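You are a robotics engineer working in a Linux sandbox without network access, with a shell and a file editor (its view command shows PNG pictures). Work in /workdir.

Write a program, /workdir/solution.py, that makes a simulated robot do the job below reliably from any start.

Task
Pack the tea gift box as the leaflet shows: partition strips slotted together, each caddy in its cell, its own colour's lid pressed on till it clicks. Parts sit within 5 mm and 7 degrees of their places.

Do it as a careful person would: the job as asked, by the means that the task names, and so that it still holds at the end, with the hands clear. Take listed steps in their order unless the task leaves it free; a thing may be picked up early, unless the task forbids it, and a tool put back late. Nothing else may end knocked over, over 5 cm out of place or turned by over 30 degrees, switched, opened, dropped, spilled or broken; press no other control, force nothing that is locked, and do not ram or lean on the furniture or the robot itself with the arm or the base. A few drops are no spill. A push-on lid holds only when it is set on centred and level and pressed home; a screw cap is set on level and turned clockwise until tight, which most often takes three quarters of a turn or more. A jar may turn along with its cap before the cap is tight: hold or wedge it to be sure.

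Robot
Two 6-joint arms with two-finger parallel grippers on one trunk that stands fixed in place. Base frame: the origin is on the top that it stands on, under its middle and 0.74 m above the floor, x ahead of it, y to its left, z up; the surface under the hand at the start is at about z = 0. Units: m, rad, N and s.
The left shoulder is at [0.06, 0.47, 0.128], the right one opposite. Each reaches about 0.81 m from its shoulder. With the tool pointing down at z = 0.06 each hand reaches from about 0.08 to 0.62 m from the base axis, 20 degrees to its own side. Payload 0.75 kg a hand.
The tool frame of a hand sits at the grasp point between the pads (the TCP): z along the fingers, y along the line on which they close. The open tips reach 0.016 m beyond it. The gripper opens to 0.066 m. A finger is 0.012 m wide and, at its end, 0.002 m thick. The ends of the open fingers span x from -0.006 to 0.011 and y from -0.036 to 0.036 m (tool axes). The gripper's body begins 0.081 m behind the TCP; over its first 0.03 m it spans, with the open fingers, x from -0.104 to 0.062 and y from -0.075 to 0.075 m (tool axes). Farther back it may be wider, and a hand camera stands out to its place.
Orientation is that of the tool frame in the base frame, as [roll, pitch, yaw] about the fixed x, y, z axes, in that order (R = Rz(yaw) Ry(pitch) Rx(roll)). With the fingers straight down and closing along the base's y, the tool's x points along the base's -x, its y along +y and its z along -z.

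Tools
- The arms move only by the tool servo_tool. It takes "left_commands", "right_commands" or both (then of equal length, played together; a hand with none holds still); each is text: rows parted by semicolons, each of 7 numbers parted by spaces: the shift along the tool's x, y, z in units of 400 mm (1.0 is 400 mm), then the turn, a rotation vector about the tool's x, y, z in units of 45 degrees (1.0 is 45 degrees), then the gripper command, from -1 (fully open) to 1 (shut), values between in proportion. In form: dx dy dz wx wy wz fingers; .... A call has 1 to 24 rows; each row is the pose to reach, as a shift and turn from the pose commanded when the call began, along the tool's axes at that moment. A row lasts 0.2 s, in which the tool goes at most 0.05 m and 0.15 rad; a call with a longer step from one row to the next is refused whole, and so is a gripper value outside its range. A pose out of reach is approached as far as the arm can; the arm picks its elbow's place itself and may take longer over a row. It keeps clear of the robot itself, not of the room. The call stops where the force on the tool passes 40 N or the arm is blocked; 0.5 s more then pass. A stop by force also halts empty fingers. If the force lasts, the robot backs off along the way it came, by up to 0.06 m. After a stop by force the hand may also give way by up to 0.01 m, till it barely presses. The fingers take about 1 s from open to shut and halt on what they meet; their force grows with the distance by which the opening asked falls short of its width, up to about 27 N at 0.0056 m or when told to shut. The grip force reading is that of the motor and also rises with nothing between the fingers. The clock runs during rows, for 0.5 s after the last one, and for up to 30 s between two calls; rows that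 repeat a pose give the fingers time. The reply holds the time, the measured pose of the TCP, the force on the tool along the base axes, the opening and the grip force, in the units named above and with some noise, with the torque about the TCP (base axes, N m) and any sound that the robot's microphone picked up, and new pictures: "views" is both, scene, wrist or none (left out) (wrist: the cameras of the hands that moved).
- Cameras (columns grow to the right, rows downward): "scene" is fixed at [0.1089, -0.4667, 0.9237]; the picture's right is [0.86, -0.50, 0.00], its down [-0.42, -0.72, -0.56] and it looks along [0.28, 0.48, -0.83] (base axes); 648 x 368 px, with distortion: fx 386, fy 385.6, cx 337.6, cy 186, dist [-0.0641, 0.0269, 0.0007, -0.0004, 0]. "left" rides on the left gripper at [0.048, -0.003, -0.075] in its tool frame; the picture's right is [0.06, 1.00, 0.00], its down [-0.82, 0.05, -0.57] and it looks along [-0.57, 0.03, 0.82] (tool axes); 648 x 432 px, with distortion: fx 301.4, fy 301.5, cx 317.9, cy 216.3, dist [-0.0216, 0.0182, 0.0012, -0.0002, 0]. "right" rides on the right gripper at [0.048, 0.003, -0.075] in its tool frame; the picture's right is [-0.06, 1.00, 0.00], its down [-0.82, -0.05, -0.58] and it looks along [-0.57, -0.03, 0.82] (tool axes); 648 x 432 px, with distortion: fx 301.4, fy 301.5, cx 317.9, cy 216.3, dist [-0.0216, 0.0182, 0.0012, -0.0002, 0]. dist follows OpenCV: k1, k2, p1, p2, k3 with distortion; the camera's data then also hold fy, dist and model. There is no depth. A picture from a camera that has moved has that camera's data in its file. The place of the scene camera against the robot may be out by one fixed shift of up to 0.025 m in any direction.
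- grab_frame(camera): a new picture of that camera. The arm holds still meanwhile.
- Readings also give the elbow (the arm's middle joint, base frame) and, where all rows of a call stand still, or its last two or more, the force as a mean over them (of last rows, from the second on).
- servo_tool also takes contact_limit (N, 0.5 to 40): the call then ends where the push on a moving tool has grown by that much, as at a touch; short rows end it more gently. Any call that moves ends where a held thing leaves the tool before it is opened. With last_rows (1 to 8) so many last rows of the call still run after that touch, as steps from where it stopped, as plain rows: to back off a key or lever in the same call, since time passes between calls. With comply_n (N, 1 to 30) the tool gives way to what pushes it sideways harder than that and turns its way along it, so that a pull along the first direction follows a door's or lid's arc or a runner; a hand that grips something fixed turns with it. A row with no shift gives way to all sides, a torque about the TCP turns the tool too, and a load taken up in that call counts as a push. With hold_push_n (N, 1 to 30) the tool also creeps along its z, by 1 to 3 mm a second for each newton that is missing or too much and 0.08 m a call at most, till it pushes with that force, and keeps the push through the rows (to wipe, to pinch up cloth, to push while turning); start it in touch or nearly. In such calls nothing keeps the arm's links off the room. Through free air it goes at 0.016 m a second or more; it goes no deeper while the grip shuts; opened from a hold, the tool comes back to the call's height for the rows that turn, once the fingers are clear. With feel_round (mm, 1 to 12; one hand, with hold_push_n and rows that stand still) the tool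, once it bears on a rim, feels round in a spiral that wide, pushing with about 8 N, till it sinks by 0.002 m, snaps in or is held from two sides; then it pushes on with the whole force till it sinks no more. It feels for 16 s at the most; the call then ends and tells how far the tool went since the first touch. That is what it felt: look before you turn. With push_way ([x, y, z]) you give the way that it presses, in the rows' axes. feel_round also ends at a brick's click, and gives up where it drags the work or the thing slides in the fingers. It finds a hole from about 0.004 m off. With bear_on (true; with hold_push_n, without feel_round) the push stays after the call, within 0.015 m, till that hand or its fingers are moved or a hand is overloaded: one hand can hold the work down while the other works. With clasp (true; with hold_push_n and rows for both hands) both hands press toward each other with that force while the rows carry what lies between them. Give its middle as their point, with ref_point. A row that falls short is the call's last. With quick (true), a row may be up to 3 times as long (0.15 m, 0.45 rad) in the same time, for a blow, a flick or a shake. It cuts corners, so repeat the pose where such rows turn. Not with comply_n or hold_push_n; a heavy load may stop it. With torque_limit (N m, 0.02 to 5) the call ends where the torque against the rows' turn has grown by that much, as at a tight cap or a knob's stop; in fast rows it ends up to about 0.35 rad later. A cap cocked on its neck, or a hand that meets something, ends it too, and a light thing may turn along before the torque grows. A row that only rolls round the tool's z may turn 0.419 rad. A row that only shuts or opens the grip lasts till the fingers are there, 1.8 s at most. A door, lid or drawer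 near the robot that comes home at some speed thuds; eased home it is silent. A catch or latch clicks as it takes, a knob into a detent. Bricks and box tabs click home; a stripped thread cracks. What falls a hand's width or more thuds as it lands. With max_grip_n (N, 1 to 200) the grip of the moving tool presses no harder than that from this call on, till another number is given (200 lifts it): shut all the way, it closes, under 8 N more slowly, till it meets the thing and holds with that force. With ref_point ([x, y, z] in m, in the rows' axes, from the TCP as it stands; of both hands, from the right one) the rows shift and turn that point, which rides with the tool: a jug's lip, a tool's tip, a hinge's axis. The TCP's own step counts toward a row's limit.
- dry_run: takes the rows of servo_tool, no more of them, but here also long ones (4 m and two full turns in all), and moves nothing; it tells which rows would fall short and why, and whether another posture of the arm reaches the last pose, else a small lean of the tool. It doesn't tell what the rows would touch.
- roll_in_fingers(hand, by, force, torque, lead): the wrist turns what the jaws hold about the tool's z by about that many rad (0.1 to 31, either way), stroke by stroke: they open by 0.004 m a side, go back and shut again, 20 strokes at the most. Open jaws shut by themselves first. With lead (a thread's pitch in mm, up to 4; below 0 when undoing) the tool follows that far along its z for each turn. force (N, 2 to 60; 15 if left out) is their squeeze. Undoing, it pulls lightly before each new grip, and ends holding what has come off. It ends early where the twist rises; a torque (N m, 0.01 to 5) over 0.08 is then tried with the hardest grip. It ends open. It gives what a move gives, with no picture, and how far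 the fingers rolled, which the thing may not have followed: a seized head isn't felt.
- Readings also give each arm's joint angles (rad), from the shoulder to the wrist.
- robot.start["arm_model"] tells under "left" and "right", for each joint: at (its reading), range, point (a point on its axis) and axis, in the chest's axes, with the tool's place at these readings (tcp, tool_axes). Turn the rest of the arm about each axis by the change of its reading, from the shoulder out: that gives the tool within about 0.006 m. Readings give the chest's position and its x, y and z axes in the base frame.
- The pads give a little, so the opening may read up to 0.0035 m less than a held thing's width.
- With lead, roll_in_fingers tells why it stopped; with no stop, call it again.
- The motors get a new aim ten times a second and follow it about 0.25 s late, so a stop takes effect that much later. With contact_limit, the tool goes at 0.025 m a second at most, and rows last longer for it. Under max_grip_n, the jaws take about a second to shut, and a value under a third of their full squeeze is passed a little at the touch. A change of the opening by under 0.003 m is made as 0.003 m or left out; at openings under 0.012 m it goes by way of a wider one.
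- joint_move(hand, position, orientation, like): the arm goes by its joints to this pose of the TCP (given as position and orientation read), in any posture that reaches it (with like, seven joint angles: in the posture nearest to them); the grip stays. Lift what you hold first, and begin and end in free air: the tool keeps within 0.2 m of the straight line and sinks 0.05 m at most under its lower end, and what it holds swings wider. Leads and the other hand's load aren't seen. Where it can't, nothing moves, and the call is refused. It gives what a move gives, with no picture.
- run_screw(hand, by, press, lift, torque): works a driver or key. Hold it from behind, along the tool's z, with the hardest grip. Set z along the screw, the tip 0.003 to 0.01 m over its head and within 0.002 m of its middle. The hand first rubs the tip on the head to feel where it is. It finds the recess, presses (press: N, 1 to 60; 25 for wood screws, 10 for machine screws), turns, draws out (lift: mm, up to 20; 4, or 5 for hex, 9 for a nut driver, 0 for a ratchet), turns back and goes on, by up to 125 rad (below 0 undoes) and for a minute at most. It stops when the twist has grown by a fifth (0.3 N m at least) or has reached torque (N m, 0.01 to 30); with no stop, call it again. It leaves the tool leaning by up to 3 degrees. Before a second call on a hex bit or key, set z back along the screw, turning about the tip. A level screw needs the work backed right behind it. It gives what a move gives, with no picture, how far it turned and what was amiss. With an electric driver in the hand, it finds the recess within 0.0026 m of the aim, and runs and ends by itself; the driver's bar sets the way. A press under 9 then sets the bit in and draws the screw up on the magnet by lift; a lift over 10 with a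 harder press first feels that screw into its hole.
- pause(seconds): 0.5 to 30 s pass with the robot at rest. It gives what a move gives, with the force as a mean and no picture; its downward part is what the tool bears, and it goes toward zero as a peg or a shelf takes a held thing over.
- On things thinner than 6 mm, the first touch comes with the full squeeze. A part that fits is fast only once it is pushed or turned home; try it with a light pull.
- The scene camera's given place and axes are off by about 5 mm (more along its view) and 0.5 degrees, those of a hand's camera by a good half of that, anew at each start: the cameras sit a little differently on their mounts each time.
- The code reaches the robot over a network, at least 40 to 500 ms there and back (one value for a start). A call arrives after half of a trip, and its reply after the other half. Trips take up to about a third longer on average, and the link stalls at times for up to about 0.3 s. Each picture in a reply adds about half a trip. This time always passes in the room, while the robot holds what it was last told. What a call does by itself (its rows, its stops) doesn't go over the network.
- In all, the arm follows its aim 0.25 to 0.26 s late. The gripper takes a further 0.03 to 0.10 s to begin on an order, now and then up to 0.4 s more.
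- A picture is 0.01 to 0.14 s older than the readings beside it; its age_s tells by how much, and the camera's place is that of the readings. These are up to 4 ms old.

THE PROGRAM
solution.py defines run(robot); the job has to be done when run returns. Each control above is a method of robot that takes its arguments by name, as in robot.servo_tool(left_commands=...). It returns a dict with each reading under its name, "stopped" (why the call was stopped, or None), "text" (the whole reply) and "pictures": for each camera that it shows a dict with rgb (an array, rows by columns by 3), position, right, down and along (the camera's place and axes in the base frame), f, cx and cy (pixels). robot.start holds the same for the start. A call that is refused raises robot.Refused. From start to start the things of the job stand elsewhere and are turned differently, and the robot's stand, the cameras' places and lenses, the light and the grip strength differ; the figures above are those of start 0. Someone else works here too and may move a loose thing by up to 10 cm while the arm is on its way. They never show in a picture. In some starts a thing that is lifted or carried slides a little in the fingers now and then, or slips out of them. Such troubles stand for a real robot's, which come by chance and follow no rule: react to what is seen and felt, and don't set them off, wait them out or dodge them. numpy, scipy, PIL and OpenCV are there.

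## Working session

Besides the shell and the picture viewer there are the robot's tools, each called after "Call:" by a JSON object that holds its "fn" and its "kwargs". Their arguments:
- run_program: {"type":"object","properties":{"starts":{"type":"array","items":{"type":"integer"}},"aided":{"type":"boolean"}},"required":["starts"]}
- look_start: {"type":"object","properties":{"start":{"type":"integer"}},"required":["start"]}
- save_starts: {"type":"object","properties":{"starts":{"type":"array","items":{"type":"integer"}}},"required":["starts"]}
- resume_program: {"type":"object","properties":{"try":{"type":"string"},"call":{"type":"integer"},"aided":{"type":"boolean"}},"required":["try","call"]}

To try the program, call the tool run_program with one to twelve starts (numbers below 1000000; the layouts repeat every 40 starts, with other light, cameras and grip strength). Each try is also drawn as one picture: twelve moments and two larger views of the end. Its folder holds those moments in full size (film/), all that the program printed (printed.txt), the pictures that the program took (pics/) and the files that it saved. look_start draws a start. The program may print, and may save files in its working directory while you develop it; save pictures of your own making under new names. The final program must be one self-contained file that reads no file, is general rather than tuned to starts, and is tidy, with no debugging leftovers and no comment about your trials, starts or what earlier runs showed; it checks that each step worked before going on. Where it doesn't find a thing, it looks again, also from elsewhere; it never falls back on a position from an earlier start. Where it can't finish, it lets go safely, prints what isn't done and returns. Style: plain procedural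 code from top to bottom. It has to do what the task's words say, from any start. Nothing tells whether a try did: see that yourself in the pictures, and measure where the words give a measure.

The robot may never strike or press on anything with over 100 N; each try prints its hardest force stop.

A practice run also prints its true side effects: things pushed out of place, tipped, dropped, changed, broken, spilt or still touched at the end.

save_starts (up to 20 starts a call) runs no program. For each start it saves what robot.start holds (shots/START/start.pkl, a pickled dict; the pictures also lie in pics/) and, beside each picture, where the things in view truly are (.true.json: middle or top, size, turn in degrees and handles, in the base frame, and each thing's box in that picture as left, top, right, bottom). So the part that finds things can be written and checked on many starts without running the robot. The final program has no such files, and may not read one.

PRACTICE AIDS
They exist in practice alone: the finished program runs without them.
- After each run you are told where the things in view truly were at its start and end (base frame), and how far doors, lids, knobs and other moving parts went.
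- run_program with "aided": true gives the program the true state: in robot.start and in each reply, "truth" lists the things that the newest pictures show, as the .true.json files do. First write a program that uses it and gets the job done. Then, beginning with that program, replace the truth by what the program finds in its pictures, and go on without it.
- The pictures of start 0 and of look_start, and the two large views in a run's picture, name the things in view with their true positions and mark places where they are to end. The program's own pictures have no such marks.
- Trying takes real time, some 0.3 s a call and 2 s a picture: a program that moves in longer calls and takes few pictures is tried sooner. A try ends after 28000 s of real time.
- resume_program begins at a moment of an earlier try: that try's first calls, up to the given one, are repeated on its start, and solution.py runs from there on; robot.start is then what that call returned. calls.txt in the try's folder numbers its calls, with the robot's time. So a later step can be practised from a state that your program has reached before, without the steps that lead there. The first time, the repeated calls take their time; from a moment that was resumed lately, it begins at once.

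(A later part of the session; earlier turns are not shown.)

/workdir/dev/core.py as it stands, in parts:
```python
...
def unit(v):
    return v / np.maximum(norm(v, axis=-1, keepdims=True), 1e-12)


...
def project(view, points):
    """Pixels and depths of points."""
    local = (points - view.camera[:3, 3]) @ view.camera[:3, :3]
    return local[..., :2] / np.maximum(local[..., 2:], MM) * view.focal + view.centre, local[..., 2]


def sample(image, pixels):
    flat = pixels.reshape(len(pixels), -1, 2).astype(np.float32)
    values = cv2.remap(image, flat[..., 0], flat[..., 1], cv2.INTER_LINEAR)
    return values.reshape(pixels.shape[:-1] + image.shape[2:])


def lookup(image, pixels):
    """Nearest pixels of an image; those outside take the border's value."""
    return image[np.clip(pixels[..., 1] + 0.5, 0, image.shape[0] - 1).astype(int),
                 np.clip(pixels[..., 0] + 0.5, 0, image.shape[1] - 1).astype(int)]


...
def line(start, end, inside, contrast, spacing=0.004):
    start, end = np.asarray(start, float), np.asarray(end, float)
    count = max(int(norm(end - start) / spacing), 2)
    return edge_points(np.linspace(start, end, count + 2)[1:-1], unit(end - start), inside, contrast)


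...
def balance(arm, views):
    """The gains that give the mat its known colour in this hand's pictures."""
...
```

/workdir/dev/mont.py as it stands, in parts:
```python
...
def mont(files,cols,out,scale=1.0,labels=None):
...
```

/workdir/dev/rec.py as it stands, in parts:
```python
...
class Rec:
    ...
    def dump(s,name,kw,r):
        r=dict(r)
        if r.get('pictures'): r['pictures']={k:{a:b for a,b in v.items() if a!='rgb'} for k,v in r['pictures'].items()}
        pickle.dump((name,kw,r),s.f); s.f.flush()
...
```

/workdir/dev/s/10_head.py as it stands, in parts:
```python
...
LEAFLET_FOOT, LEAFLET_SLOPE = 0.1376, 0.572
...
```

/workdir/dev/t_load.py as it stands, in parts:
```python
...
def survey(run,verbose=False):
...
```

```bash
cd /workdir/dev; cat s/40_calib.py s/50_move.py
```

```text
# ---------------------------------------------------------------- calibration

def make_view(arm, reply):
    """The hand's picture without distortion, with the joint angles at which it was taken."""
    picture = reply["pictures"][arm.name]
    focal, centre = np.array([picture["f"], picture.get("fy", picture["f"])]), np.array([picture["cx"], picture["cy"]])
    lens = np.array([[focal[0], 0, centre[0]], [0, focal[1], centre[1]], [0, 0, 1]])
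    rgb, bent = np.asarray(picture["rgb"], np.uint8), np.asarray(picture.get("dist", np.zeros(5)), float)
    maps = cv2.initUndistortRectifyMap(lens, bent, None, lens, rgb.shape[1::-1], cv2.CV_32FC1)
    rgb = cv2.remap(rgb.astype(np.float32), *maps, cv2.INTER_LINEAR, borderMode=cv2.BORDER_REPLICATE)
    free = cv2.remap(np.pad(np.ones(np.subtract(rgb.shape[:2], 8), np.uint8), 4), *maps, cv2.INTER_NEAREST) > 0
    axes = Rotation.from_matrix(np.transpose([picture["right"], picture["down"], picture["along"]])).as_matrix()
    return Record(image=cv2.GaussianBlur(rgb, (0, 0), 0.6), focal=focal, centre=centre,
                  camera=frame(np.asarray(picture["position"]) - SHOULDER[arm.name], axes), read=read_pose(arm, reply),
                  opening=reply[arm.name + "_gripper_width"], free=free)


def read_pose(arm, reply):
    """The tool pose as the motors tell it, seen from the shoulder."""
    return frame(np.asarray(reply[arm.name + "_position"]) - SHOULDER[arm.name],
                 Rotation.from_euler("xyz", reply[arm.name + "_orientation"]).as_matrix())


def finger_outline(opening):
    lines = []
    for y in (-opening / 2, opening / 2):
        lines += [line([0.0075, y, 0.0172], [-0.0004, y, 0.0173], -Z, -BRIGHTER, 0.0007),
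                  line([-0.0017, y, 0.0168], [-0.0115, y, -0.0425], X, -BRIGHTER, 0.002),
                  line([0.0115, y, -0.030], [0.0154, y, -0.045], X, -BRIGHTER, 0.002)]
    return np.concatenate(lines)


def find_mount(arm, views):
    """Where the camera really sits, from the edges of the open fingers in its pictures."""
    mounts = np.array([inv(view.read) @ view.camera for view in views])
    arm.nominal_mount = nudged(mounts[0], gap(mounts, mounts[0]).mean(0))
    mean = np.median([view.image for view in views], axis=0)
    view = Record(**{**vars(views[0]), "camera": np.eye(4), "image": 100 * np.log(mean + 20)})
    fit = align([view], lambda eye: edges_in(inv(arm.nominal_mount), finger_outline(view.opening)), np.eye(4),
                loosely(3 * MM, 0.4 * DEG), [25, 15, 10, 6, 4, 3, 3])
    arm.mount = arm.nominal_mount @ inv(fit.pose)


def edges_in(pose, outline):
    """An outline given in a pose's own frame, in the frame around it."""
    return np.c_[apply(pose, outline[:, :3]), outline[:, 3:6] @ pose[:3, :3].T, outline[:, 6:9] @ pose[:3, :3].T,
                 outline[:, 9:]]


def place_view(arm, view):
    """Give a view its pose in the box frame by the arm's errors, and mask the fingers out."""
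    if not hasattr(view, "q"):
        view.q = inverse(view.camera @ inv(arm.nominal_mount))
        view.camera = arm.mount
        mask = np.zeros(view.free.shape, np.uint8)
        for side in (-1, 1):
            corners = np.array([[-15, 0, -63], [-1.6, 0, 17.4], [9, 0, 17.5], [9, 3, 17.5], [25, 17, -36],
                                [27, 100, -36], [20, 100, -66]]) * MM + view.opening / 2 * Y
            cv2.fillPoly(mask, [np.int32(project(view, corners * [1, side, 1])[0])], 1)
        view.free &= cv2.dilate(mask, np.ones((9, 9), np.uint8)) == 0
    view.camera = true_pose(arm.errors, view.q) @ arm.mount


def fixed_outline(eye):
    """The edges of the box and of the mat."""
    a, b, rim = BOX
    lines = [block_outline([-a, -b, MAT_TOP], BOX, eye, REDDER),
             block_outline(MAT_LOW + (MAT_TOP - 1e-4) * Z, MAT_HIGH, eye, -WARMER - 0.5 * BRIGHTER, 0.01)]
    for side in (-1, 1):
        x, y = side * (a - WALL), b - WALL - LINER
        if (x - eye[0]) * side > 0:
            lines.append(line([x, -y, FLOOR], [x, y, FLOOR], Z, REDDER))
        else:
            lines.append(line([x, -y, rim], [x, y, rim], side * X, REDDER))
        for end in (-1, 1):
            y = end * (b - WALL)
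            lines.append(line([x, y, LINER_TOP], [side * 0.006, y, LINER_TOP], end * Y, REDDER))
    return np.concatenate(lines)


def grid_lines(eye):
    """The lines printed on the mat, near the eye."""
    x, y = (MAT_LOW + MAT_HIGH)[:2] / 2
    lines = np.concatenate(
        [line([x + k, y - 0.36, MAT_TOP], [x + k, y + 0.36, MAT_TOP], X, BRIGHTER, 0.0099) for k in np.arange(-7, 8) * 0.02]
        + [line([x - 0.14, y + k, MAT_TOP], [x + 0.14, y + k, MAT_TOP], Y, BRIGHTER, 0.0097) for k in np.arange(-18, 19) * 0.02])
    return lines[norm(lines[:, :3] - eye, axis=1) < 0.36]


def box_walls():
    a, b, rim = BOX
    half, end = (rim - MAT_TOP) / 2, (WALL + LINER) / 2
    return [wall for side in (-1, 1) for wall in (
        (frame([side * (a - WALL / 2), 0, rim - half]), np.array([WALL / 2, b, half]), False),
        (frame([0, side * (b - end), LINER_TOP - half]), np.array([a, end, half]), False))]


def find_box(arm, view):
    """Find the box's red rim anywhere in a view, and shift the arm's shoulder to match. Gives the score."""
    place_view(arm, view)
    cell = 2 * MM
    x, y = np.meshgrid(np.arange(-130, 131) * cell, np.arange(-150, 151) * cell, indexing="ij")
    pixels, _ = project(view, np.stack([x, y, 0 * x + BOX[2]], -1))
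    rgb = sample(view.image, pixels)
    red = np.clip(3 * (rgb[..., 0] - rgb[..., 1]) / (rgb[..., 0] + 20) - 0.5, 0, 1) * lookup(view.free, pixels)
    rim = cv2.GaussianBlur(cv2.dilate(red, np.ones((3, 3))), (0, 0), 1)
    best = (-1, None, None)
    for yaw in np.arange(-20, 21, 2) * DEG:
        local = np.abs(np.stack([x, y, 0 * x], -1)[55:-55, 75:-75] @ about(2, yaw))[..., :2] - BOX[:2]
        border, middle = np.abs(local.max(-1) + WALL / 2) < cell * 0.7, local.max(-1) < -0.025
        score = cv2.filter2D(rim, -1, border / border.sum() - middle / middle.sum(), borderType=cv2.BORDER_CONSTANT)
        at = np.unravel_index(np.argmax(score), score.shape)
        best = max(best, (score[at], yaw, np.array([x[at], y[at], 0])), key=lambda found: found[0])
    score, yaw, middle = best
    arm.errors[0] -= yaw
    arm.errors[13:16] = about(2, -yaw) @ (arm.errors[13:16] - middle)
    arm.first_errors = arm.errors.copy()
    return score


def pose_slopes(errors, q):
    """How the tool's pose changes with each of the errors: an array (..., 6, errors)."""
    poses = true_pose(errors + np.r_[np.zeros((1, len(errors))), 1e-5 * np.eye(len(errors))], q[..., None, :])
    return np.swapaxes(gap(poses[..., 1:, :, :], poses[..., :1, :, :]), -1, -2) / 1e-5


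def register(arm, view, solids):
    """Fix a view's pose by the box and the mat, and learn about the arm's errors from it."""
    place_view(arm, view)
    tool = true_pose(arm.errors, view.q)
    slopes = pose_slopes(arm.errors, view.q)
    spread = slopes @ arm.spread @ slopes.T + np.diag(POSE_SPREAD ** 2)
    doubt = 1200 * np.sqrt(np.trace(spread[:3, :3]) / 0.2 ** 2 + np.trace(spread[3:, 3:])) / 2
    reaches = [reach for reach in (24, 16, 12, 9, 6) if reach < doubt * 1.3] + [4, 3, 2]

    def in_sight(source, eye):
        eye = apply(tool, eye[None])[0]
        outline = source(eye)
        return edges_in(inv(tool), outline[~hidden(solids, eye, outline[:, :3])])

    # The scene is moved about the tool till it fits the picture; the tool is then off by the opposite move.
    fit = align([view], lambda eye: in_sight(fixed_outline, eye), tool, inv(spread), reaches,
                lines_of=lambda eye: in_sight(grid_lines, eye))
    if fit.count < 30 or fit.share < 0.45:
        return False
    view.camera = tool @ inv(fit.pose) @ view.camera
    weight = fit.told - fit.told @ np.linalg.solve(np.diag(POSE_SPREAD ** -2) + fit.told, fit.told)
    arm.sightings.append((view.q, nudged(view.camera @ inv(arm.mount), -fit.rest), weight))
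    learn_errors(arm)
    return True


def learn_errors(arm):
    """Fit the arm's errors to all poses at which its camera has been seen to be."""
    q, seen, weight = map(np.array, zip(*arm.sightings))
    prior = np.diag(ERROR_SPREAD ** -2)
    for _ in range(2):
        miss, slopes = gap(seen, true_pose(arm.errors, q)), pose_slopes(arm.errors, q)
        step = np.zeros(len(prior))
        for round_ in range(3):
            left = miss - slopes @ step
            trust = 1 / (1 + np.einsum("ni,nij,nj->n", left, weight, left) / 15 * (round_ > 0))
            pulled = np.swapaxes(slopes, 1, 2) @ weight * trust[:, None, None]
            arm.spread = inv(prior + (pulled @ slopes).sum(0))
            step = arm.spread @ (np.einsum("nij,nj->i", pulled, miss) + prior @ (arm.first_errors - arm.errors))
        arm.errors = arm.errors + step


# ---------------------------------------------------------------- moving

def make_arm(robot, name):
    errors = np.r_[np.zeros(13), SHOULDER[name] - 0.375 * X, np.zeros(6)]
    arm = Record(robot=robot, name=name, side=1 if name == "left" else -1, errors=errors, first_errors=errors.copy(),
                 spread=np.diag(ERROR_SPREAD ** 2), sightings=[], reply=robot.start, fingers=-1.0, held=None,
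                 trim=np.zeros(6), way=np.zeros(6), command=None, adrift=True)
    arm.aim = inverse(read_pose(arm, arm.reply))
    return arm


def tool_pose(arm):
    return true_pose(arm.errors, inverse(read_pose(arm, arm.reply)))


def opening(arm):
    return arm.reply[arm.name + "_gripper_width"]


def droop(arm, q):
    """What a joint's aim needs on top to hold the arm up against gravity."""
    upper, fore = np.sin(q[..., 1:2] + 0.2), np.sin(q[..., 1:2] + q[..., 2:3])
    return arm.trim - (upper * [0, 14, 0, 0, 0, 0] + fore * [0, 11, 6, 0, 2, 0]) * MM


def reset_command(arm):
    """Rows count from the commanded pose, which a stop leaves unknown: command it outright, in free air."""
    if arm.adrift:
        pose = forward(arm.aim + droop(arm, arm.aim))
        arm.reply = arm.robot.joint_move(hand=arm.name, position=(pose[:3, 3] + SHOULDER[arm.name]).tolist(),
                                         orientation=Rotation.from_matrix(pose[:3, :3]).as_euler("xyz").tolist())
        arm.command, arm.adrift = pose, False


def play(arm, aims, lags, look=False, **options):
    """Send the joints through these angles, leading each by its lag. Gives False where the arm was stopped."""
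    poses = forward(aims + lags + droop(arm, aims))
    for first in range(0, len(poses), 24):
        part = poses[first:first + 24]
        steps = (gap(part, arm.command).reshape(-1, 2, 3) @ arm.command[:3, :3]) / [[0.4], [45 * DEG]]
        rows = ";".join(" ".join(f"{value:.6f}" for value in [*step.ravel(), arm.fingers]) for step in steps)
        views = "wrist" if look and first + 24 >= len(poses) else "none"
        arm.reply = arm.robot.servo_tool(**{arm.name + "_commands": rows}, views=views, **options)
        if arm.reply["stopped"] or any("out of reach" in key for key in arm.reply):
            now, path = read_pose(arm, arm.reply), np.r_[arm.command[None], part]
            path = np.concatenate([[nudged(a, gap(b, a) * t) for t in np.arange(10) / 10] for a, b in zip(path, path[1:])])
            arm.command = path[np.argmin(norm(gap(path, now) * [1, 1, 1, 0.1, 0.1, 0.1], axis=1))]
            arm.aim, arm.way, arm.adrift = inverse(now), np.zeros(6), True
            return False
        arm.command = part[-1]
    arm.aim = aims[-1]
    return True


def between(arm, start, goal, step):
    """Tool poses from start to goal on a straight line, turning the way that the wrist allows."""
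    ends = []
    for pose in (start, goal):
        heading, pitch, roll = Rotation.from_matrix(pose[:3, :3] @ np.diag([-1.0, 1, -1])).as_euler("ZYX")
        outward = bearing(arm, pose[:3, 3])
        ends.append(np.r_[pose[:3, 3], outward + wrapped(heading - outward), -pitch, roll])
    change = ends[1] - ends[0]
    count = int(max(norm(change[:3]) / step, norm(change[3:]) / min(0.11, 4 * step))) + 1
    path = ends[0] + np.arange(1, count + 1)[:, None] / count * change
    return pointing(path[:, :3], *path[:, 3:].T)


def bearing(arm, place):
    """The direction from the arm's shoulder to a place."""
    x, y, _ = place - arm.errors[13:16]
    return np.arctan2(y, x)


def wrapped(angle):
    return (angle + np.pi) % (2 * np.pi) - np.pi


def move(arm, *goals, step=0.03, **options):
    """Move the tool through these poses; each joint's aim leads by its friction in the way it is going."""
    poses = [true_pose(arm.errors, arm.aim)]
    for goal in goals:
        poses.extend(between(arm, poses[-1], goal, step))
    aims = joints_for(arm, np.array(poses[1:] + poses[-1:]))
    lags, mark = [], arm.aim
    for aim in aims:
        going = np.abs(aim - mark) > 1.5 * MM
        arm.way, mark = np.where(going, np.sign(aim - mark), arm.way), np.where(going, aim, mark)
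        lags.append(arm.way * FRICTION_LAG)
    return play(arm, aims, np.array(lags), **options)


def settle(arm, goal, tolerance=0.6 * MM, tries=4):
    """Bring the tool exactly to a pose near by: a fading shake frees the joints from their friction."""
    shake = np.array([1.6, -1.4, -1.3, 1.1, 1.0, -0.8, -0.7, 0.5, 0.4, -0.2, 0, 0])[:, None] * FRICTION_LAG * 1.3
    aim = joints_for(arm, goal)
    for _ in range(tries):
        play(arm, np.tile(aim, (len(shake), 1)), shake)
        arm.way = np.zeros(6)
        miss = gap(goal, tool_pose(arm))
        arm.trim = arm.trim + 0.7 * np.clip(aim - inverse(read_pose(arm, arm.reply)), -0.02, 0.02)
        if norm(miss[:3] * [1, 1, 0.4]) < tolerance and norm(miss[3:]) < 0.4 * DEG:
            break


def set_fingers(arm, width, **options):
    """Open or shut the fingers to a width, with the arm at rest. A width of zero grips."""
    arm.fingers = float(np.clip(1 - 2 * width / FULL_OPENING, -1, 1))
    play(arm, np.tile(arm.aim, (3, 1)), np.tile(arm.way * FRICTION_LAG, (3, 1)), **options)
```

```bash
cd /workdir/dev; cat s/60_things.py; for f in build.py rec.py x_survey.py t_load.py t_search.py; do echo "#### $f"; cat $f; done
```

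```text
# ---------------------------------------------------------------- finding the parts

def arc(radius, height, angles, contrast):
    """Points of a circle about the z axis; the inside is toward the middle of the thing."""
    out = np.stack([np.cos(angles), np.sin(angles), 0 * angles], -1)
    points = radius * out + np.asarray(height)[..., None] * Z
    return edge_points(points, np.cross(Z, out), -unit(points), contrast)


def drum_outline(radius, low, high, eye, contrast, count):
    """The silhouette of a cylinder about the z axis: its lower arc, its sides and its upper arc."""
    toward = np.arctan2(eye[..., 1:2], eye[..., 0:1])
    graze = np.arccos(np.minimum(radius / np.maximum(norm(eye[..., :2], axis=-1, keepdims=True), MM), 1))
    spots = (np.arange(count) + 0.5) / count * 2 - 1
    near, far = toward + graze * spots, toward + np.pi + (np.pi - graze) * spots
    heights = (low + high) / 2 + (high - low) / 2 * spots[::2]
    sides = [arc(radius, heights, toward + side * graze + 0 * heights, contrast) for side in (-1, 1)]
    sides = np.concatenate(sides, axis=-2)
    sides[..., 3:6] = Z
    return (arc(radius, low, np.where(eye[..., 2:] > low, near, far), contrast), sides,
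            arc(radius, high, np.where(eye[..., 2:] < high, near, far), contrast))


def round_outline(thing, eye, count):
    """The edges of a caddy or a lid for one or many eyes, and which of them each eye can see."""
    radius, _, half = HALF[thing.kind]
    paint = np.array(PAINT[thing.colour], float)
    tint = unit(paint - paint.mean()) if np.ptp(paint) > 30 else ANY
    beside = norm(eye[..., :2], axis=-1, keepdims=True) > radius * 1.15
    circle = (np.arange(2 * count) + 0.5) * np.pi / count + 0 * eye[..., :1]
    if thing.kind == "lid":
        foot, sides, top = drum_outline(radius - 0.3 * MM, -half, half - 0.7 * MM, eye, tint, count)
        parts = [(foot, beside | (eye[..., 2:] < -half)), (sides[..., ::4, :], beside),
                 (top, beside | (eye[..., 2:] > half))]
    else:
        foot, sides, shoulder = drum_outline(radius, -half, half - NECK_HEIGHT, eye, tint, count)
        crown = drum_outline(NECK_RADIUS, half - NECK_HEIGHT, half, eye, ANY, count)[2]
        facing = unit(eye - half * Z)[..., 2:]
        parts = [(foot, beside | (facing < 0)), (sides, beside), (shoulder, beside & (facing < 0.2)),
                 (crown, beside & (facing < 0.25)), (arc(SEAL_RADIUS, half, circle, tint), facing > 0.25)]
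    return (np.concatenate([part for part, _ in parts], axis=-2),
            np.concatenate([np.broadcast_to(shown, part.shape[:-1]) for part, shown in parts], axis=-1))


def outline_of(thing, eye):
    if thing.kind.endswith("strip"):
        return block_outline(-HALF[thing.kind], HALF[thing.kind], eye, WARMER, 0.002)
    outline, shown = round_outline(thing, eye, 24)
    return outline[shown]


def solid_of(thing):
    return thing.pose, HALF[thing.kind], not thing.kind.endswith("strip")


def balance(arm, views):
    """The gains that give the mat its known colour in this hand's pictures."""
    colours = []
    for view in views:
        pixels, _ = project(view, grid_lines(view.camera[:3, 3])[:, :3] + [0.01, 0.01, 0])
        colours.append(lookup(view.image, pixels[lookup(view.free, pixels)]))
    colours = np.concatenate(colours)
    for _ in range(2):
        colours = colours[norm(colours - np.median(colours, axis=0), axis=1) < 40]
    arm.gains = MAT_PAINT / np.median(colours, axis=0)


def likeness(rgb, colour):
    """How well balanced pixels match one of the paints, from 0 to 1."""
    light = rgb.mean(-1)
    chroma = rgb / (light[..., None] + 5)
    chroma -= chroma.mean(-1, keepdims=True)
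    strength = norm(chroma, axis=-1)
    if colour in ("white", "black"):
        shade = (light - 100) / 50 if colour == "white" else (115 - light) / 50
        return np.clip(shade, 0, 1) * np.clip(2 - strength / 0.07, 0, 1)
    paint = np.array(PAINT[colour]) / np.mean(PAINT[colour]) - 1
    angle = np.arccos(np.clip(chroma @ unit(paint) / (strength + 1e-6), -1, 1))
    return np.exp(-(angle / (15 * DEG)) ** 2) * np.clip(4 * strength / norm(paint) - 1.5, 0, 1)


def edge_maps(view):
    """For each of eight directions, where the picture has an edge across it within a few pixels."""
    if not hasattr(view, "edges"):
        soft = cv2.GaussianBlur(view.image, (0, 0), 0.9)
        dx, dy = (cv2.Sobel(soft, -1, *order, scale=0.5) for order in ((1, 0), (0, 1)))
        across = [norm(dx * np.cos(angle) + dy * np.sin(angle), axis=-1) for angle in np.arange(8) * np.pi / 8]
        view.edges = np.stack([cv2.dilate(np.uint8(np.clip((across[k] - 1.5 * across[k - 4] - 6) / 20, 0, 1) * 255),
                                          np.ones((5, 5))) for k in range(8)], -1)
    return view.edges


def paint_match(thing, poses, views, solids):
    """The mean likeness of the pixels on a thing at each of these poses, and how much of it is in sight."""
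    radius, _, half = HALF[thing.kind]
    inside = np.array([[0.4, 0, 0.5], [-0.4, 0, 0.5], [0, 0.4, 0.5], [0, -0.4, 0.5]]) if thing.kind == "lid" \
        else np.array([[0, 0, -0.7], [0, 0, -0.2], [0, 0, 0.3], [0, 0, 0.95]])
    points = apply(poses, inside * [radius, radius, half])
    total, count = np.zeros(len(poses)), np.zeros(len(poses))
    for view in views:
        pixels, depth = project(view, points)
        shown = lookup(view.free, pixels) & (depth > 0.02) & (depth < 0.5)
        shown[shown] = ~hidden(solids, view.camera[:3, 3], points[shown])
        match = np.zeros(shown.shape)
        match[shown] = likeness(lookup(view.image, pixels[shown]) * view.gains, thing.colour)
        total, count = total + match.sum(1), count + shown.sum(1)
    return total / (count + 0.5), count / len(inside)


def edge_match(thing, poses, views):
    """The share of a round thing's outline that lies near fitting edges, at each of these poses."""
    total, count = np.zeros(len(poses)), np.zeros(len(poses))
    for view in views:
        pixels, depth = project(view, poses[:, :3, 3])
        near = np.flatnonzero(lookup(view.free, pixels) & (depth > 0.02) & (depth < 0.5))
        turn, place = poses[near, :3, :3], poses[near, :3, 3]
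        outline, shown = round_outline(thing, np.einsum("ni,nij->nj", view.camera[:3, 3] - place, turn), 6)
        pixels, _ = project(view, apply(poses[near], outline[..., :3]))
        along = project(view, apply(poses[near], outline[..., :3] + 1e-4 * outline[..., 3:6]))[0] - pixels
        facing = np.round(np.arctan2(along[..., 0], -along[..., 1]) * 8 / np.pi).astype(int) % 8
        shown = shown & lookup(view.free, pixels)
        edges = np.take_along_axis(lookup(edge_maps(view), pixels), facing[..., None], -1)[..., 0] / 255
        total[near] += (edges * shown).sum(1)
        count[near] += shown.sum(1)
    return total / (count + 5)


def off_mat(places):
    """The signed distance from the mat's border, and the way outward."""
    middle = (MAT_LOW + MAT_HIGH)[:2] / 2
    beyond = np.abs(places[..., :2] - middle) - (MAT_HIGH[:2] - middle)
    outward = np.sign(places[..., :2] - middle) * (beyond == beyond.max(-1, keepdims=True))
    return beyond.max(-1), outward


def ground(places):
    return np.where(off_mat(places)[0] < 0, MAT_TOP, 0.0)


def with_axis(places, heading, tilt):
    """Poses whose z axis tilts from the vertical toward a heading."""
    return frame(places, about(2, heading) @ about(1, tilt))


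def resting_poses(kind, spots):
    """The ways in which a round thing may rest at these spots: level, astride the mat's border, or lying."""
    radius, _, half = HALF[kind]
    beyond, outward = off_mat(spots)
    border = np.abs(beyond - 0.01) < 0.018
    poses = [frame(spots + (ground(spots) + half)[:, None] * Z),
             with_axis(spots[border] + (half + 0.0045) * Z, np.arctan2(outward[border, 1], outward[border, 0]), 14 * DEG)]
    if kind == "caddy":
        poses += [with_axis(spots + (ground(spots) + radius)[:, None] * Z, heading, 90 * DEG)
                  for heading in np.arange(24) * 15 * DEG]
    return np.concatenate(poses)


def refine(thing, pose, views, solids, reaches=(6, 4, 3, 2)):
    """Fit a resting thing's pose to the views; the result's score tells how well outline and paint agree."""
    astride = abs(off_mat(pose[:3, 3])[0] - 0.01) < 0.03
    prior = loosely([0.01, 0.01, 0.003 if astride else 0.0005], [0.12 if astride else 0.01] * 2 + [0.2])
    views = [view for view in views if norm(view.camera[:3, 3] - pose[:3, 3]) < 0.5]
    fit = align(views, lambda eye: outline_of(thing, eye), pose, prior, reaches, solids)
    paint = paint_match(thing, fit.pose[None], views, solids)[0][0]
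    fit.score = fit.share * fit.count / (fit.count + 15) * min(1, 0.2 + 1.3 * paint)
    return fit


def search(thing, views, solids, low=(-0.40, -0.52), high=(0.27, 0.52)):
    """The best place for a round thing in a stretch of the table."""
    x, y = np.meshgrid(np.arange(low[0], high[0], 0.004), np.arange(low[1], high[1], 0.004))
    spots = np.stack([x, y, 0 * x], -1).reshape(-1, 3)
    height = HALF[thing.kind][2] * 0.8 + MAT_TOP / 2
    spots = spots[distance_to(solids, spots + height * Z) > 0.015]
    paint = paint_match(thing, frame(spots + height * Z, np.diag([0.5, 0.5, 0.2])), views, solids)[0]
    poses = resting_poses(thing.kind, spots[paint > max(0.6 * paint.max(initial=0), 0.25)])
    scores = edge_match(thing, poses, views)
    poses, scores = poses[np.argsort(-scores)[:1500]], -np.sort(-scores)[:1500]
    scores *= 0.3 + paint_match(thing, poses, views, solids)[0]
    fits = []
    while len(fits) < 6 and scores.max(initial=0) > 0:
        best = poses[np.argmax(scores)]
        fits.append(refine(thing, best, views, solids))
        scores[(norm(poses[:, :3, 3] - best[:3, 3], axis=1) < 0.025) & (poses[:, :3, 2] @ best[:3, 2] > 0.7)] = 0
    return sorted(fits, key=lambda fit: -fit.score)


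#### build.py
import glob,sys
def src(): return ''.join(open(f).read() for f in sorted(glob.glob('/workdir/dev/s/*.py')))
if __name__=='__main__':
    s=src(); open('/workdir/dev/core.py','w').write(s)
    if len(sys.argv)>1:
        for f in sys.argv[1:]:
            if f!='final': s+='\n\n'+open(f'/workdir/dev/{f}.py').read()
        open('/workdir/solution.py','w').write(s.rstrip()+'\n')
#### rec.py
import pickle,traceback
class Rec:
    def __init__(s,robot):
        s.r=robot; s.Refused=robot.Refused; s.start=robot.start; s.f=open('rec.pkl','wb'); s.n=0; s.dump('start',{},robot.start)
    def dump(s,name,kw,r):
        r=dict(r)
        if r.get('pictures'): r['pictures']={k:{a:b for a,b in v.items() if a!='rgb'} for k,v in r['pictures'].items()}
        pickle.dump((name,kw,r),s.f); s.f.flush()
    def __getattr__(s,name):
        def f(**kw):
            r=getattr(s.r,name)(**kw); s.n+=1; s.dump(name,kw,r); return r
        return f
def load(run):
    import glob,cv2,json,numpy as np
    d=glob.glob(f'/workdir/runs/{run}*')[0] if '/' not in run else run
    f=open(d+'/rec.pkl','rb'); L=[]
    while True:
        try: L.append(pickle.load(f))
        except Exception: break
    files={c:sorted(glob.glob(d+f'/pics/*_{c}.png')) for c in ('left','right','scene')}
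    for k,(n,kw,r) in enumerate(L):
        for c,p in (r.get('pictures') or {}).items():
            if files[c]: p['file']=files[c].pop(0)
    return L
def withrgb(r):
    import cv2
    r=dict(r)
    if r.get('pictures'): r['pictures']={c:{**p,'rgb':cv2.imread(p['file'])[:,:,::-1].copy()} for c,p in r['pictures'].items() if 'file' in p}
    return r
#### x_survey.py
def stand_pose(arm, stand):
    x, y, z, heading, lean = stand
    return pointing(np.array([x, arm.side * y, z]) - SHOULDER[arm.name] + arm.errors[13:16], arm.side * heading * DEG, lean * DEG)

def run(robot):
    import sys; sys.path.insert(0,'/workdir/dev'); import rec
    robot=rec.Rec(robot)
    arms=[make_arm(robot,h) for h in SHOULDER]
    for a in arms:
        reset_command(a); move(a,stand_pose(a,REST_STAND))
    for a in arms:
        for s in BOX_STANDS+TABLE_STANDS:
            if not move(a,stand_pose(a,s),step=.04,look=True): print(a.name,s,a.reply['stopped'],[k for k in a.reply if 'reach' in k])
        move(a,stand_pose(a,REST_STAND))
#### t_load.py
from core import *
import rec,pickle,time,os,json
from mont import mont
np.set_printoptions(linewidth=200,suppress=True,precision=2)
class Dummy: pass
def survey(run,verbose=False):
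    L=rec.load(run); rb=Dummy(); rb.start=L[0][2]; out={}
    T={}
    for n,kw,r in L:
        k=0
        for t in r.get('truth',[]):
            T[(t['name'],tuple(t['centre']))]=t
    c=np.array([t for t in T.values() if t['name'].startswith('long')][0]['centre'])*[1,1,0]-[.097,0,0]
    for h in SHOULDER:
        arm=make_arm(rb,h)
        Vs=[make_view(arm,rec.withrgb(r)) for n,kw,r in L[1:] if h in (r.get('pictures') or {})][:13]
        find_mount(arm,Vs[:4]); sc=find_box(arm,Vs[0])
        sol=box_walls()+[(frame([x,0,.031]),HALF[k],False) for k in HOLDERS for x in HOLDERS[k]]
        res=[]
        for V in Vs:
            place_view(arm,V);c0=V.camera@inv(arm.mount)
            ok=register(arm,V,sol);d=gap(V.camera@inv(arm.mount),c0);res.append(round(float(norm(d[:3])*1000),1) if ok else None)
        if verbose: print(run,h,'box',round(float(sc),2),res,gap(arm.mount,arm.nominal_mount)[:3]*1000,arm.errors[:6]/DEG)
        for V in Vs: register(arm,V,sol)
        out[h]=(arm,Vs)
    return out,[dict(t,p=np.array(t['centre'])-c) for t in T.values()]
if __name__=='__main__':
    for s in (0,1,2,3,4,5,7,11):
        o,T=survey(f'/workdir/runs/012_start{s}',True)
        if s==5: mont([np.uint8(V.image[...,::-1]) for V in o['left'][1][1:]],4,'/workdir/tmp/m1.png',.75,labels=range(1,13))
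    print(T[0],len(T))
#### t_search.py
from t_dim import *
import sys
def draw(V,things):
    im=np.uint8(V.image[...,::-1]).copy()
    for th in things:
        ol=edges_in(th.pose,outline_of(th,apply(inv(th.pose),V.camera[None,:3,3])[0])); p,d=project(V,ol[:,:3])
        for q in p[(d>.02)&(abs(p).max(1)<2000)]: cv2.circle(im,tuple(np.int32(q*16)),11,(255,0,255) if th.colour=='green' else (0,255,0),-1,cv2.LINE_AA,4)
    return im
if __name__=='__main__':
  for s in sys.argv[1:]:
    o,T=survey(f'/workdir/runs/012_start{s}'); Th=things_of(T); Vs=[]
    for h in o:
        balance(*o[h])
        for V in o[h][1]: V.gains=o[h][0].gains
        Vs+=o[h][1]
    sol=box_walls()+[(frame([x,0,.031]),HALF[k],False) for k in HOLDERS for x in HOLDERS[k]]+[(frame(o[h][0].errors[13:16]*[1,1,0]),np.array([.09,.09,.02]),True) for h in o]
    F=[]
    for kind in ('caddy','lid'):
      line_=[]
      for c in list(PAINT):
        th=Record(kind=kind,colour=c); t=time.time(); fits=search(th,Vs,sol+[solid_of(x) for x in F]); 
        if not fits: line_.append(c+' none'); continue
        th.pose=fits[0].pose; F.append(th)
        tr=[x for x in Th if x.kind==kind and x.colour==c]
        far=[f.score for f in fits if norm(f.pose[:3,3]-th.pose[:3,3])>.012 or f.pose[:3,2]@th.pose[:3,2]<.8]
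        line_.append(f"{c} {fits[0].score:.2f}/{max(far,default=0):.2f} t{np.degrees(np.arccos(th.pose[2,2])):.0f}"+(f"/{tr[0].t['tilt']} e{norm(tr[0].pose[:3,3]-th.pose[:3,3])*1000:.1f}" if tr else '')+(f" {time.time()-t:.0f}s" if time.time()-t>1.5 else ''))
      print(s,' | '.join(line_))
    mont([draw(Vs[k],F) for k in (5,9,11,18,22,24)],3,f'/workdir/tmp/s{s}.png')
```

View /workdir/tmp/s4.png

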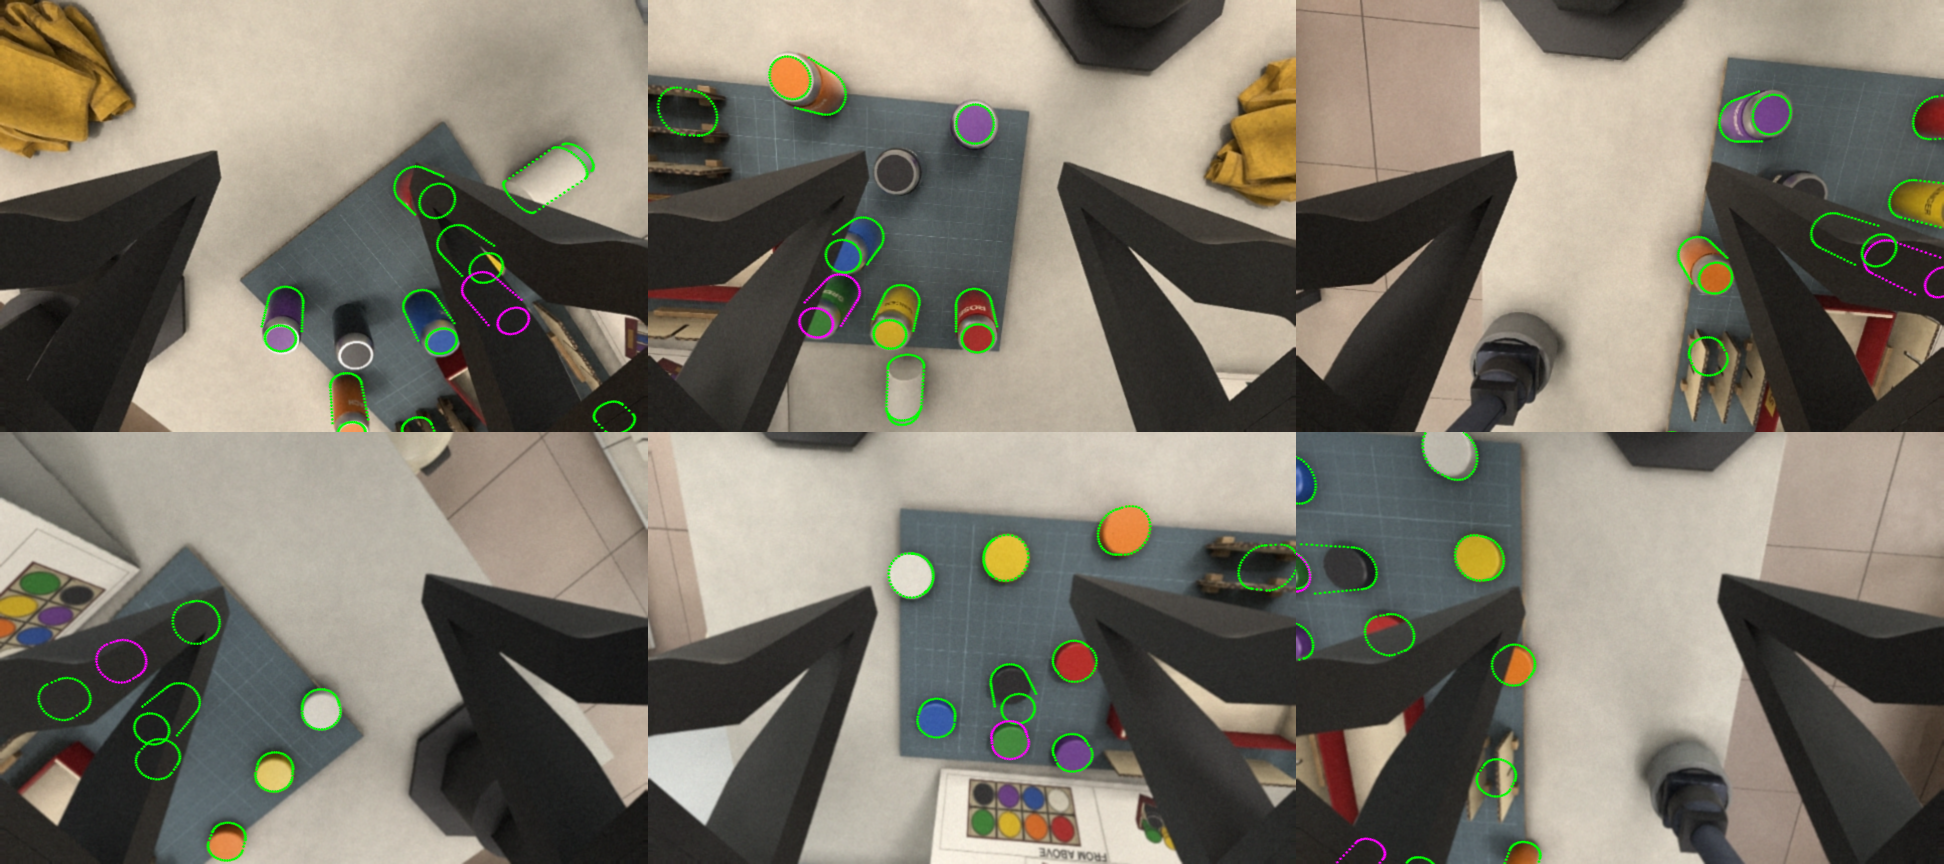

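```bash
cd /workdir/dev; cat t_dim.py | head -30; cat > t_leaf.py <<'EOF'
from t_dim import *
ims=[]
for s in (0,2,5,11):
    o,T=survey(f'/workdir/runs/012_start{s}'); Vs=[]
    for h in o:
        balance(*o[h])
        for V in o[h][1]: V.gains=o[h][0].gains
        Vs+=o[h][1]
    pickle.dump((o,T),open(f'/workdir/tmp/sv{s}.pkl','wb'))
    up=unit(np.array([LEAFLET_SLOPE,0,1]))
    v,u=np.meshgrid(np.arange(.2,-.01,-.001),np.arange(.35,-.35,-.001),indexing='ij')
    P=np.array([LEAFLET_FOOT,0,0])+v[...,None]*up+u[...,None]*Y
    st=[]
    for V in Vs:
        p,d=project(V,P); im=sample(V.image,p)*V.gains; ok=lookup(V.free,p)&(d>.02)&(d<.42); im[~ok]=np.nan; st.append(im)
    import warnings; warnings.simplefilter('ignore')
    m=np.nan_to_num(np.nanmedian(st,0)); m=np.uint8(np.clip(m,0,255))[...,::-1].copy()
    for k in range(0,700,50): cv2.line(m,(k,200),(k,210),(0,0,255),1)
    ims.append(m)
mont(ims,2,'/workdir/tmp/a.png',1.4)
EOF
python t_leaf.py
```

```text
from t_load import *
import core
C=list(PAINT)
def things_of(T):
    out=[];k=0
    for t in T:
        if t['name']=='tea caddy': kind,col='caddy',C[k%8];k+=1
        elif 'lid' in t['name']: kind,col='lid',t['name'].split()[0]
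        else: continue
        out.append(Record(kind=kind,colour=col,pose=frame(t['p']),t=t))
    return out
if __name__=='__main__':
  S={}
  for s in (0,1,2,3,4,5,7,11):
    o,T=survey(f'/workdir/runs/012_start{s}'); Th=things_of(T)
    for th in Th:
        if th.t['tilt']>0: continue
        Vs=o['left' if th.kind=='caddy' else 'right'][1]; sol=box_walls()+[solid_of(x) for x in Th if x is not th]
        f=align(Vs,lambda e:outline_of(th,e),th.pose,loosely(.005,.1),[6,4,3,2],sol)
        cols=[];mats=[]
        for V in Vs:
            eye=V.camera[:3,3]; e=apply(inv(f.pose),eye[None])[0]
            half=HALF[th.kind][2]; ang=np.arange(24)*np.pi/12
            tests={'top':arc(core.SEAL_RADIUS,half,ang,(lambda p:unit(p-p.mean()) if np.ptp(p)>30 else ANY)(np.array(PAINT[th.colour],float))),'neck':drum_outline(NECK_RADIUS,0,half,e,ANY,12)[2],'side':drum_outline(.023,-half,half-.01,e,ANY,12)[1],'foot':drum_outline(.023,-half,half-.01,e,ANY,12)[0]} if th.kind=='caddy' else dict(zip(['lfoot','lside','ltop'],drum_outline(.0233,-half,half-.0004,e,ANY,12)))
            for k,ol in tests.items():
                ol=edges_in(th.pose,ol); ol=ol[~hidden(sol,eye,ol[:,:3])]
                P,n,m,st=find_edges(V,ol,4); S.setdefault(k,[]).extend((m*project(V,P)[1]/301*1000)[st>15])
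            p=apply(f.pose,np.array([[0,0,half]])); px,d=project(V,p)
            if lookup(V.free,px)[0] and not hidden(sol,eye,p)[0]:
                g=grid_lines(eye)[:,:3]+[.01,.01,0]; gp,_=project(V,g); ok=lookup(V.free,gp)
```

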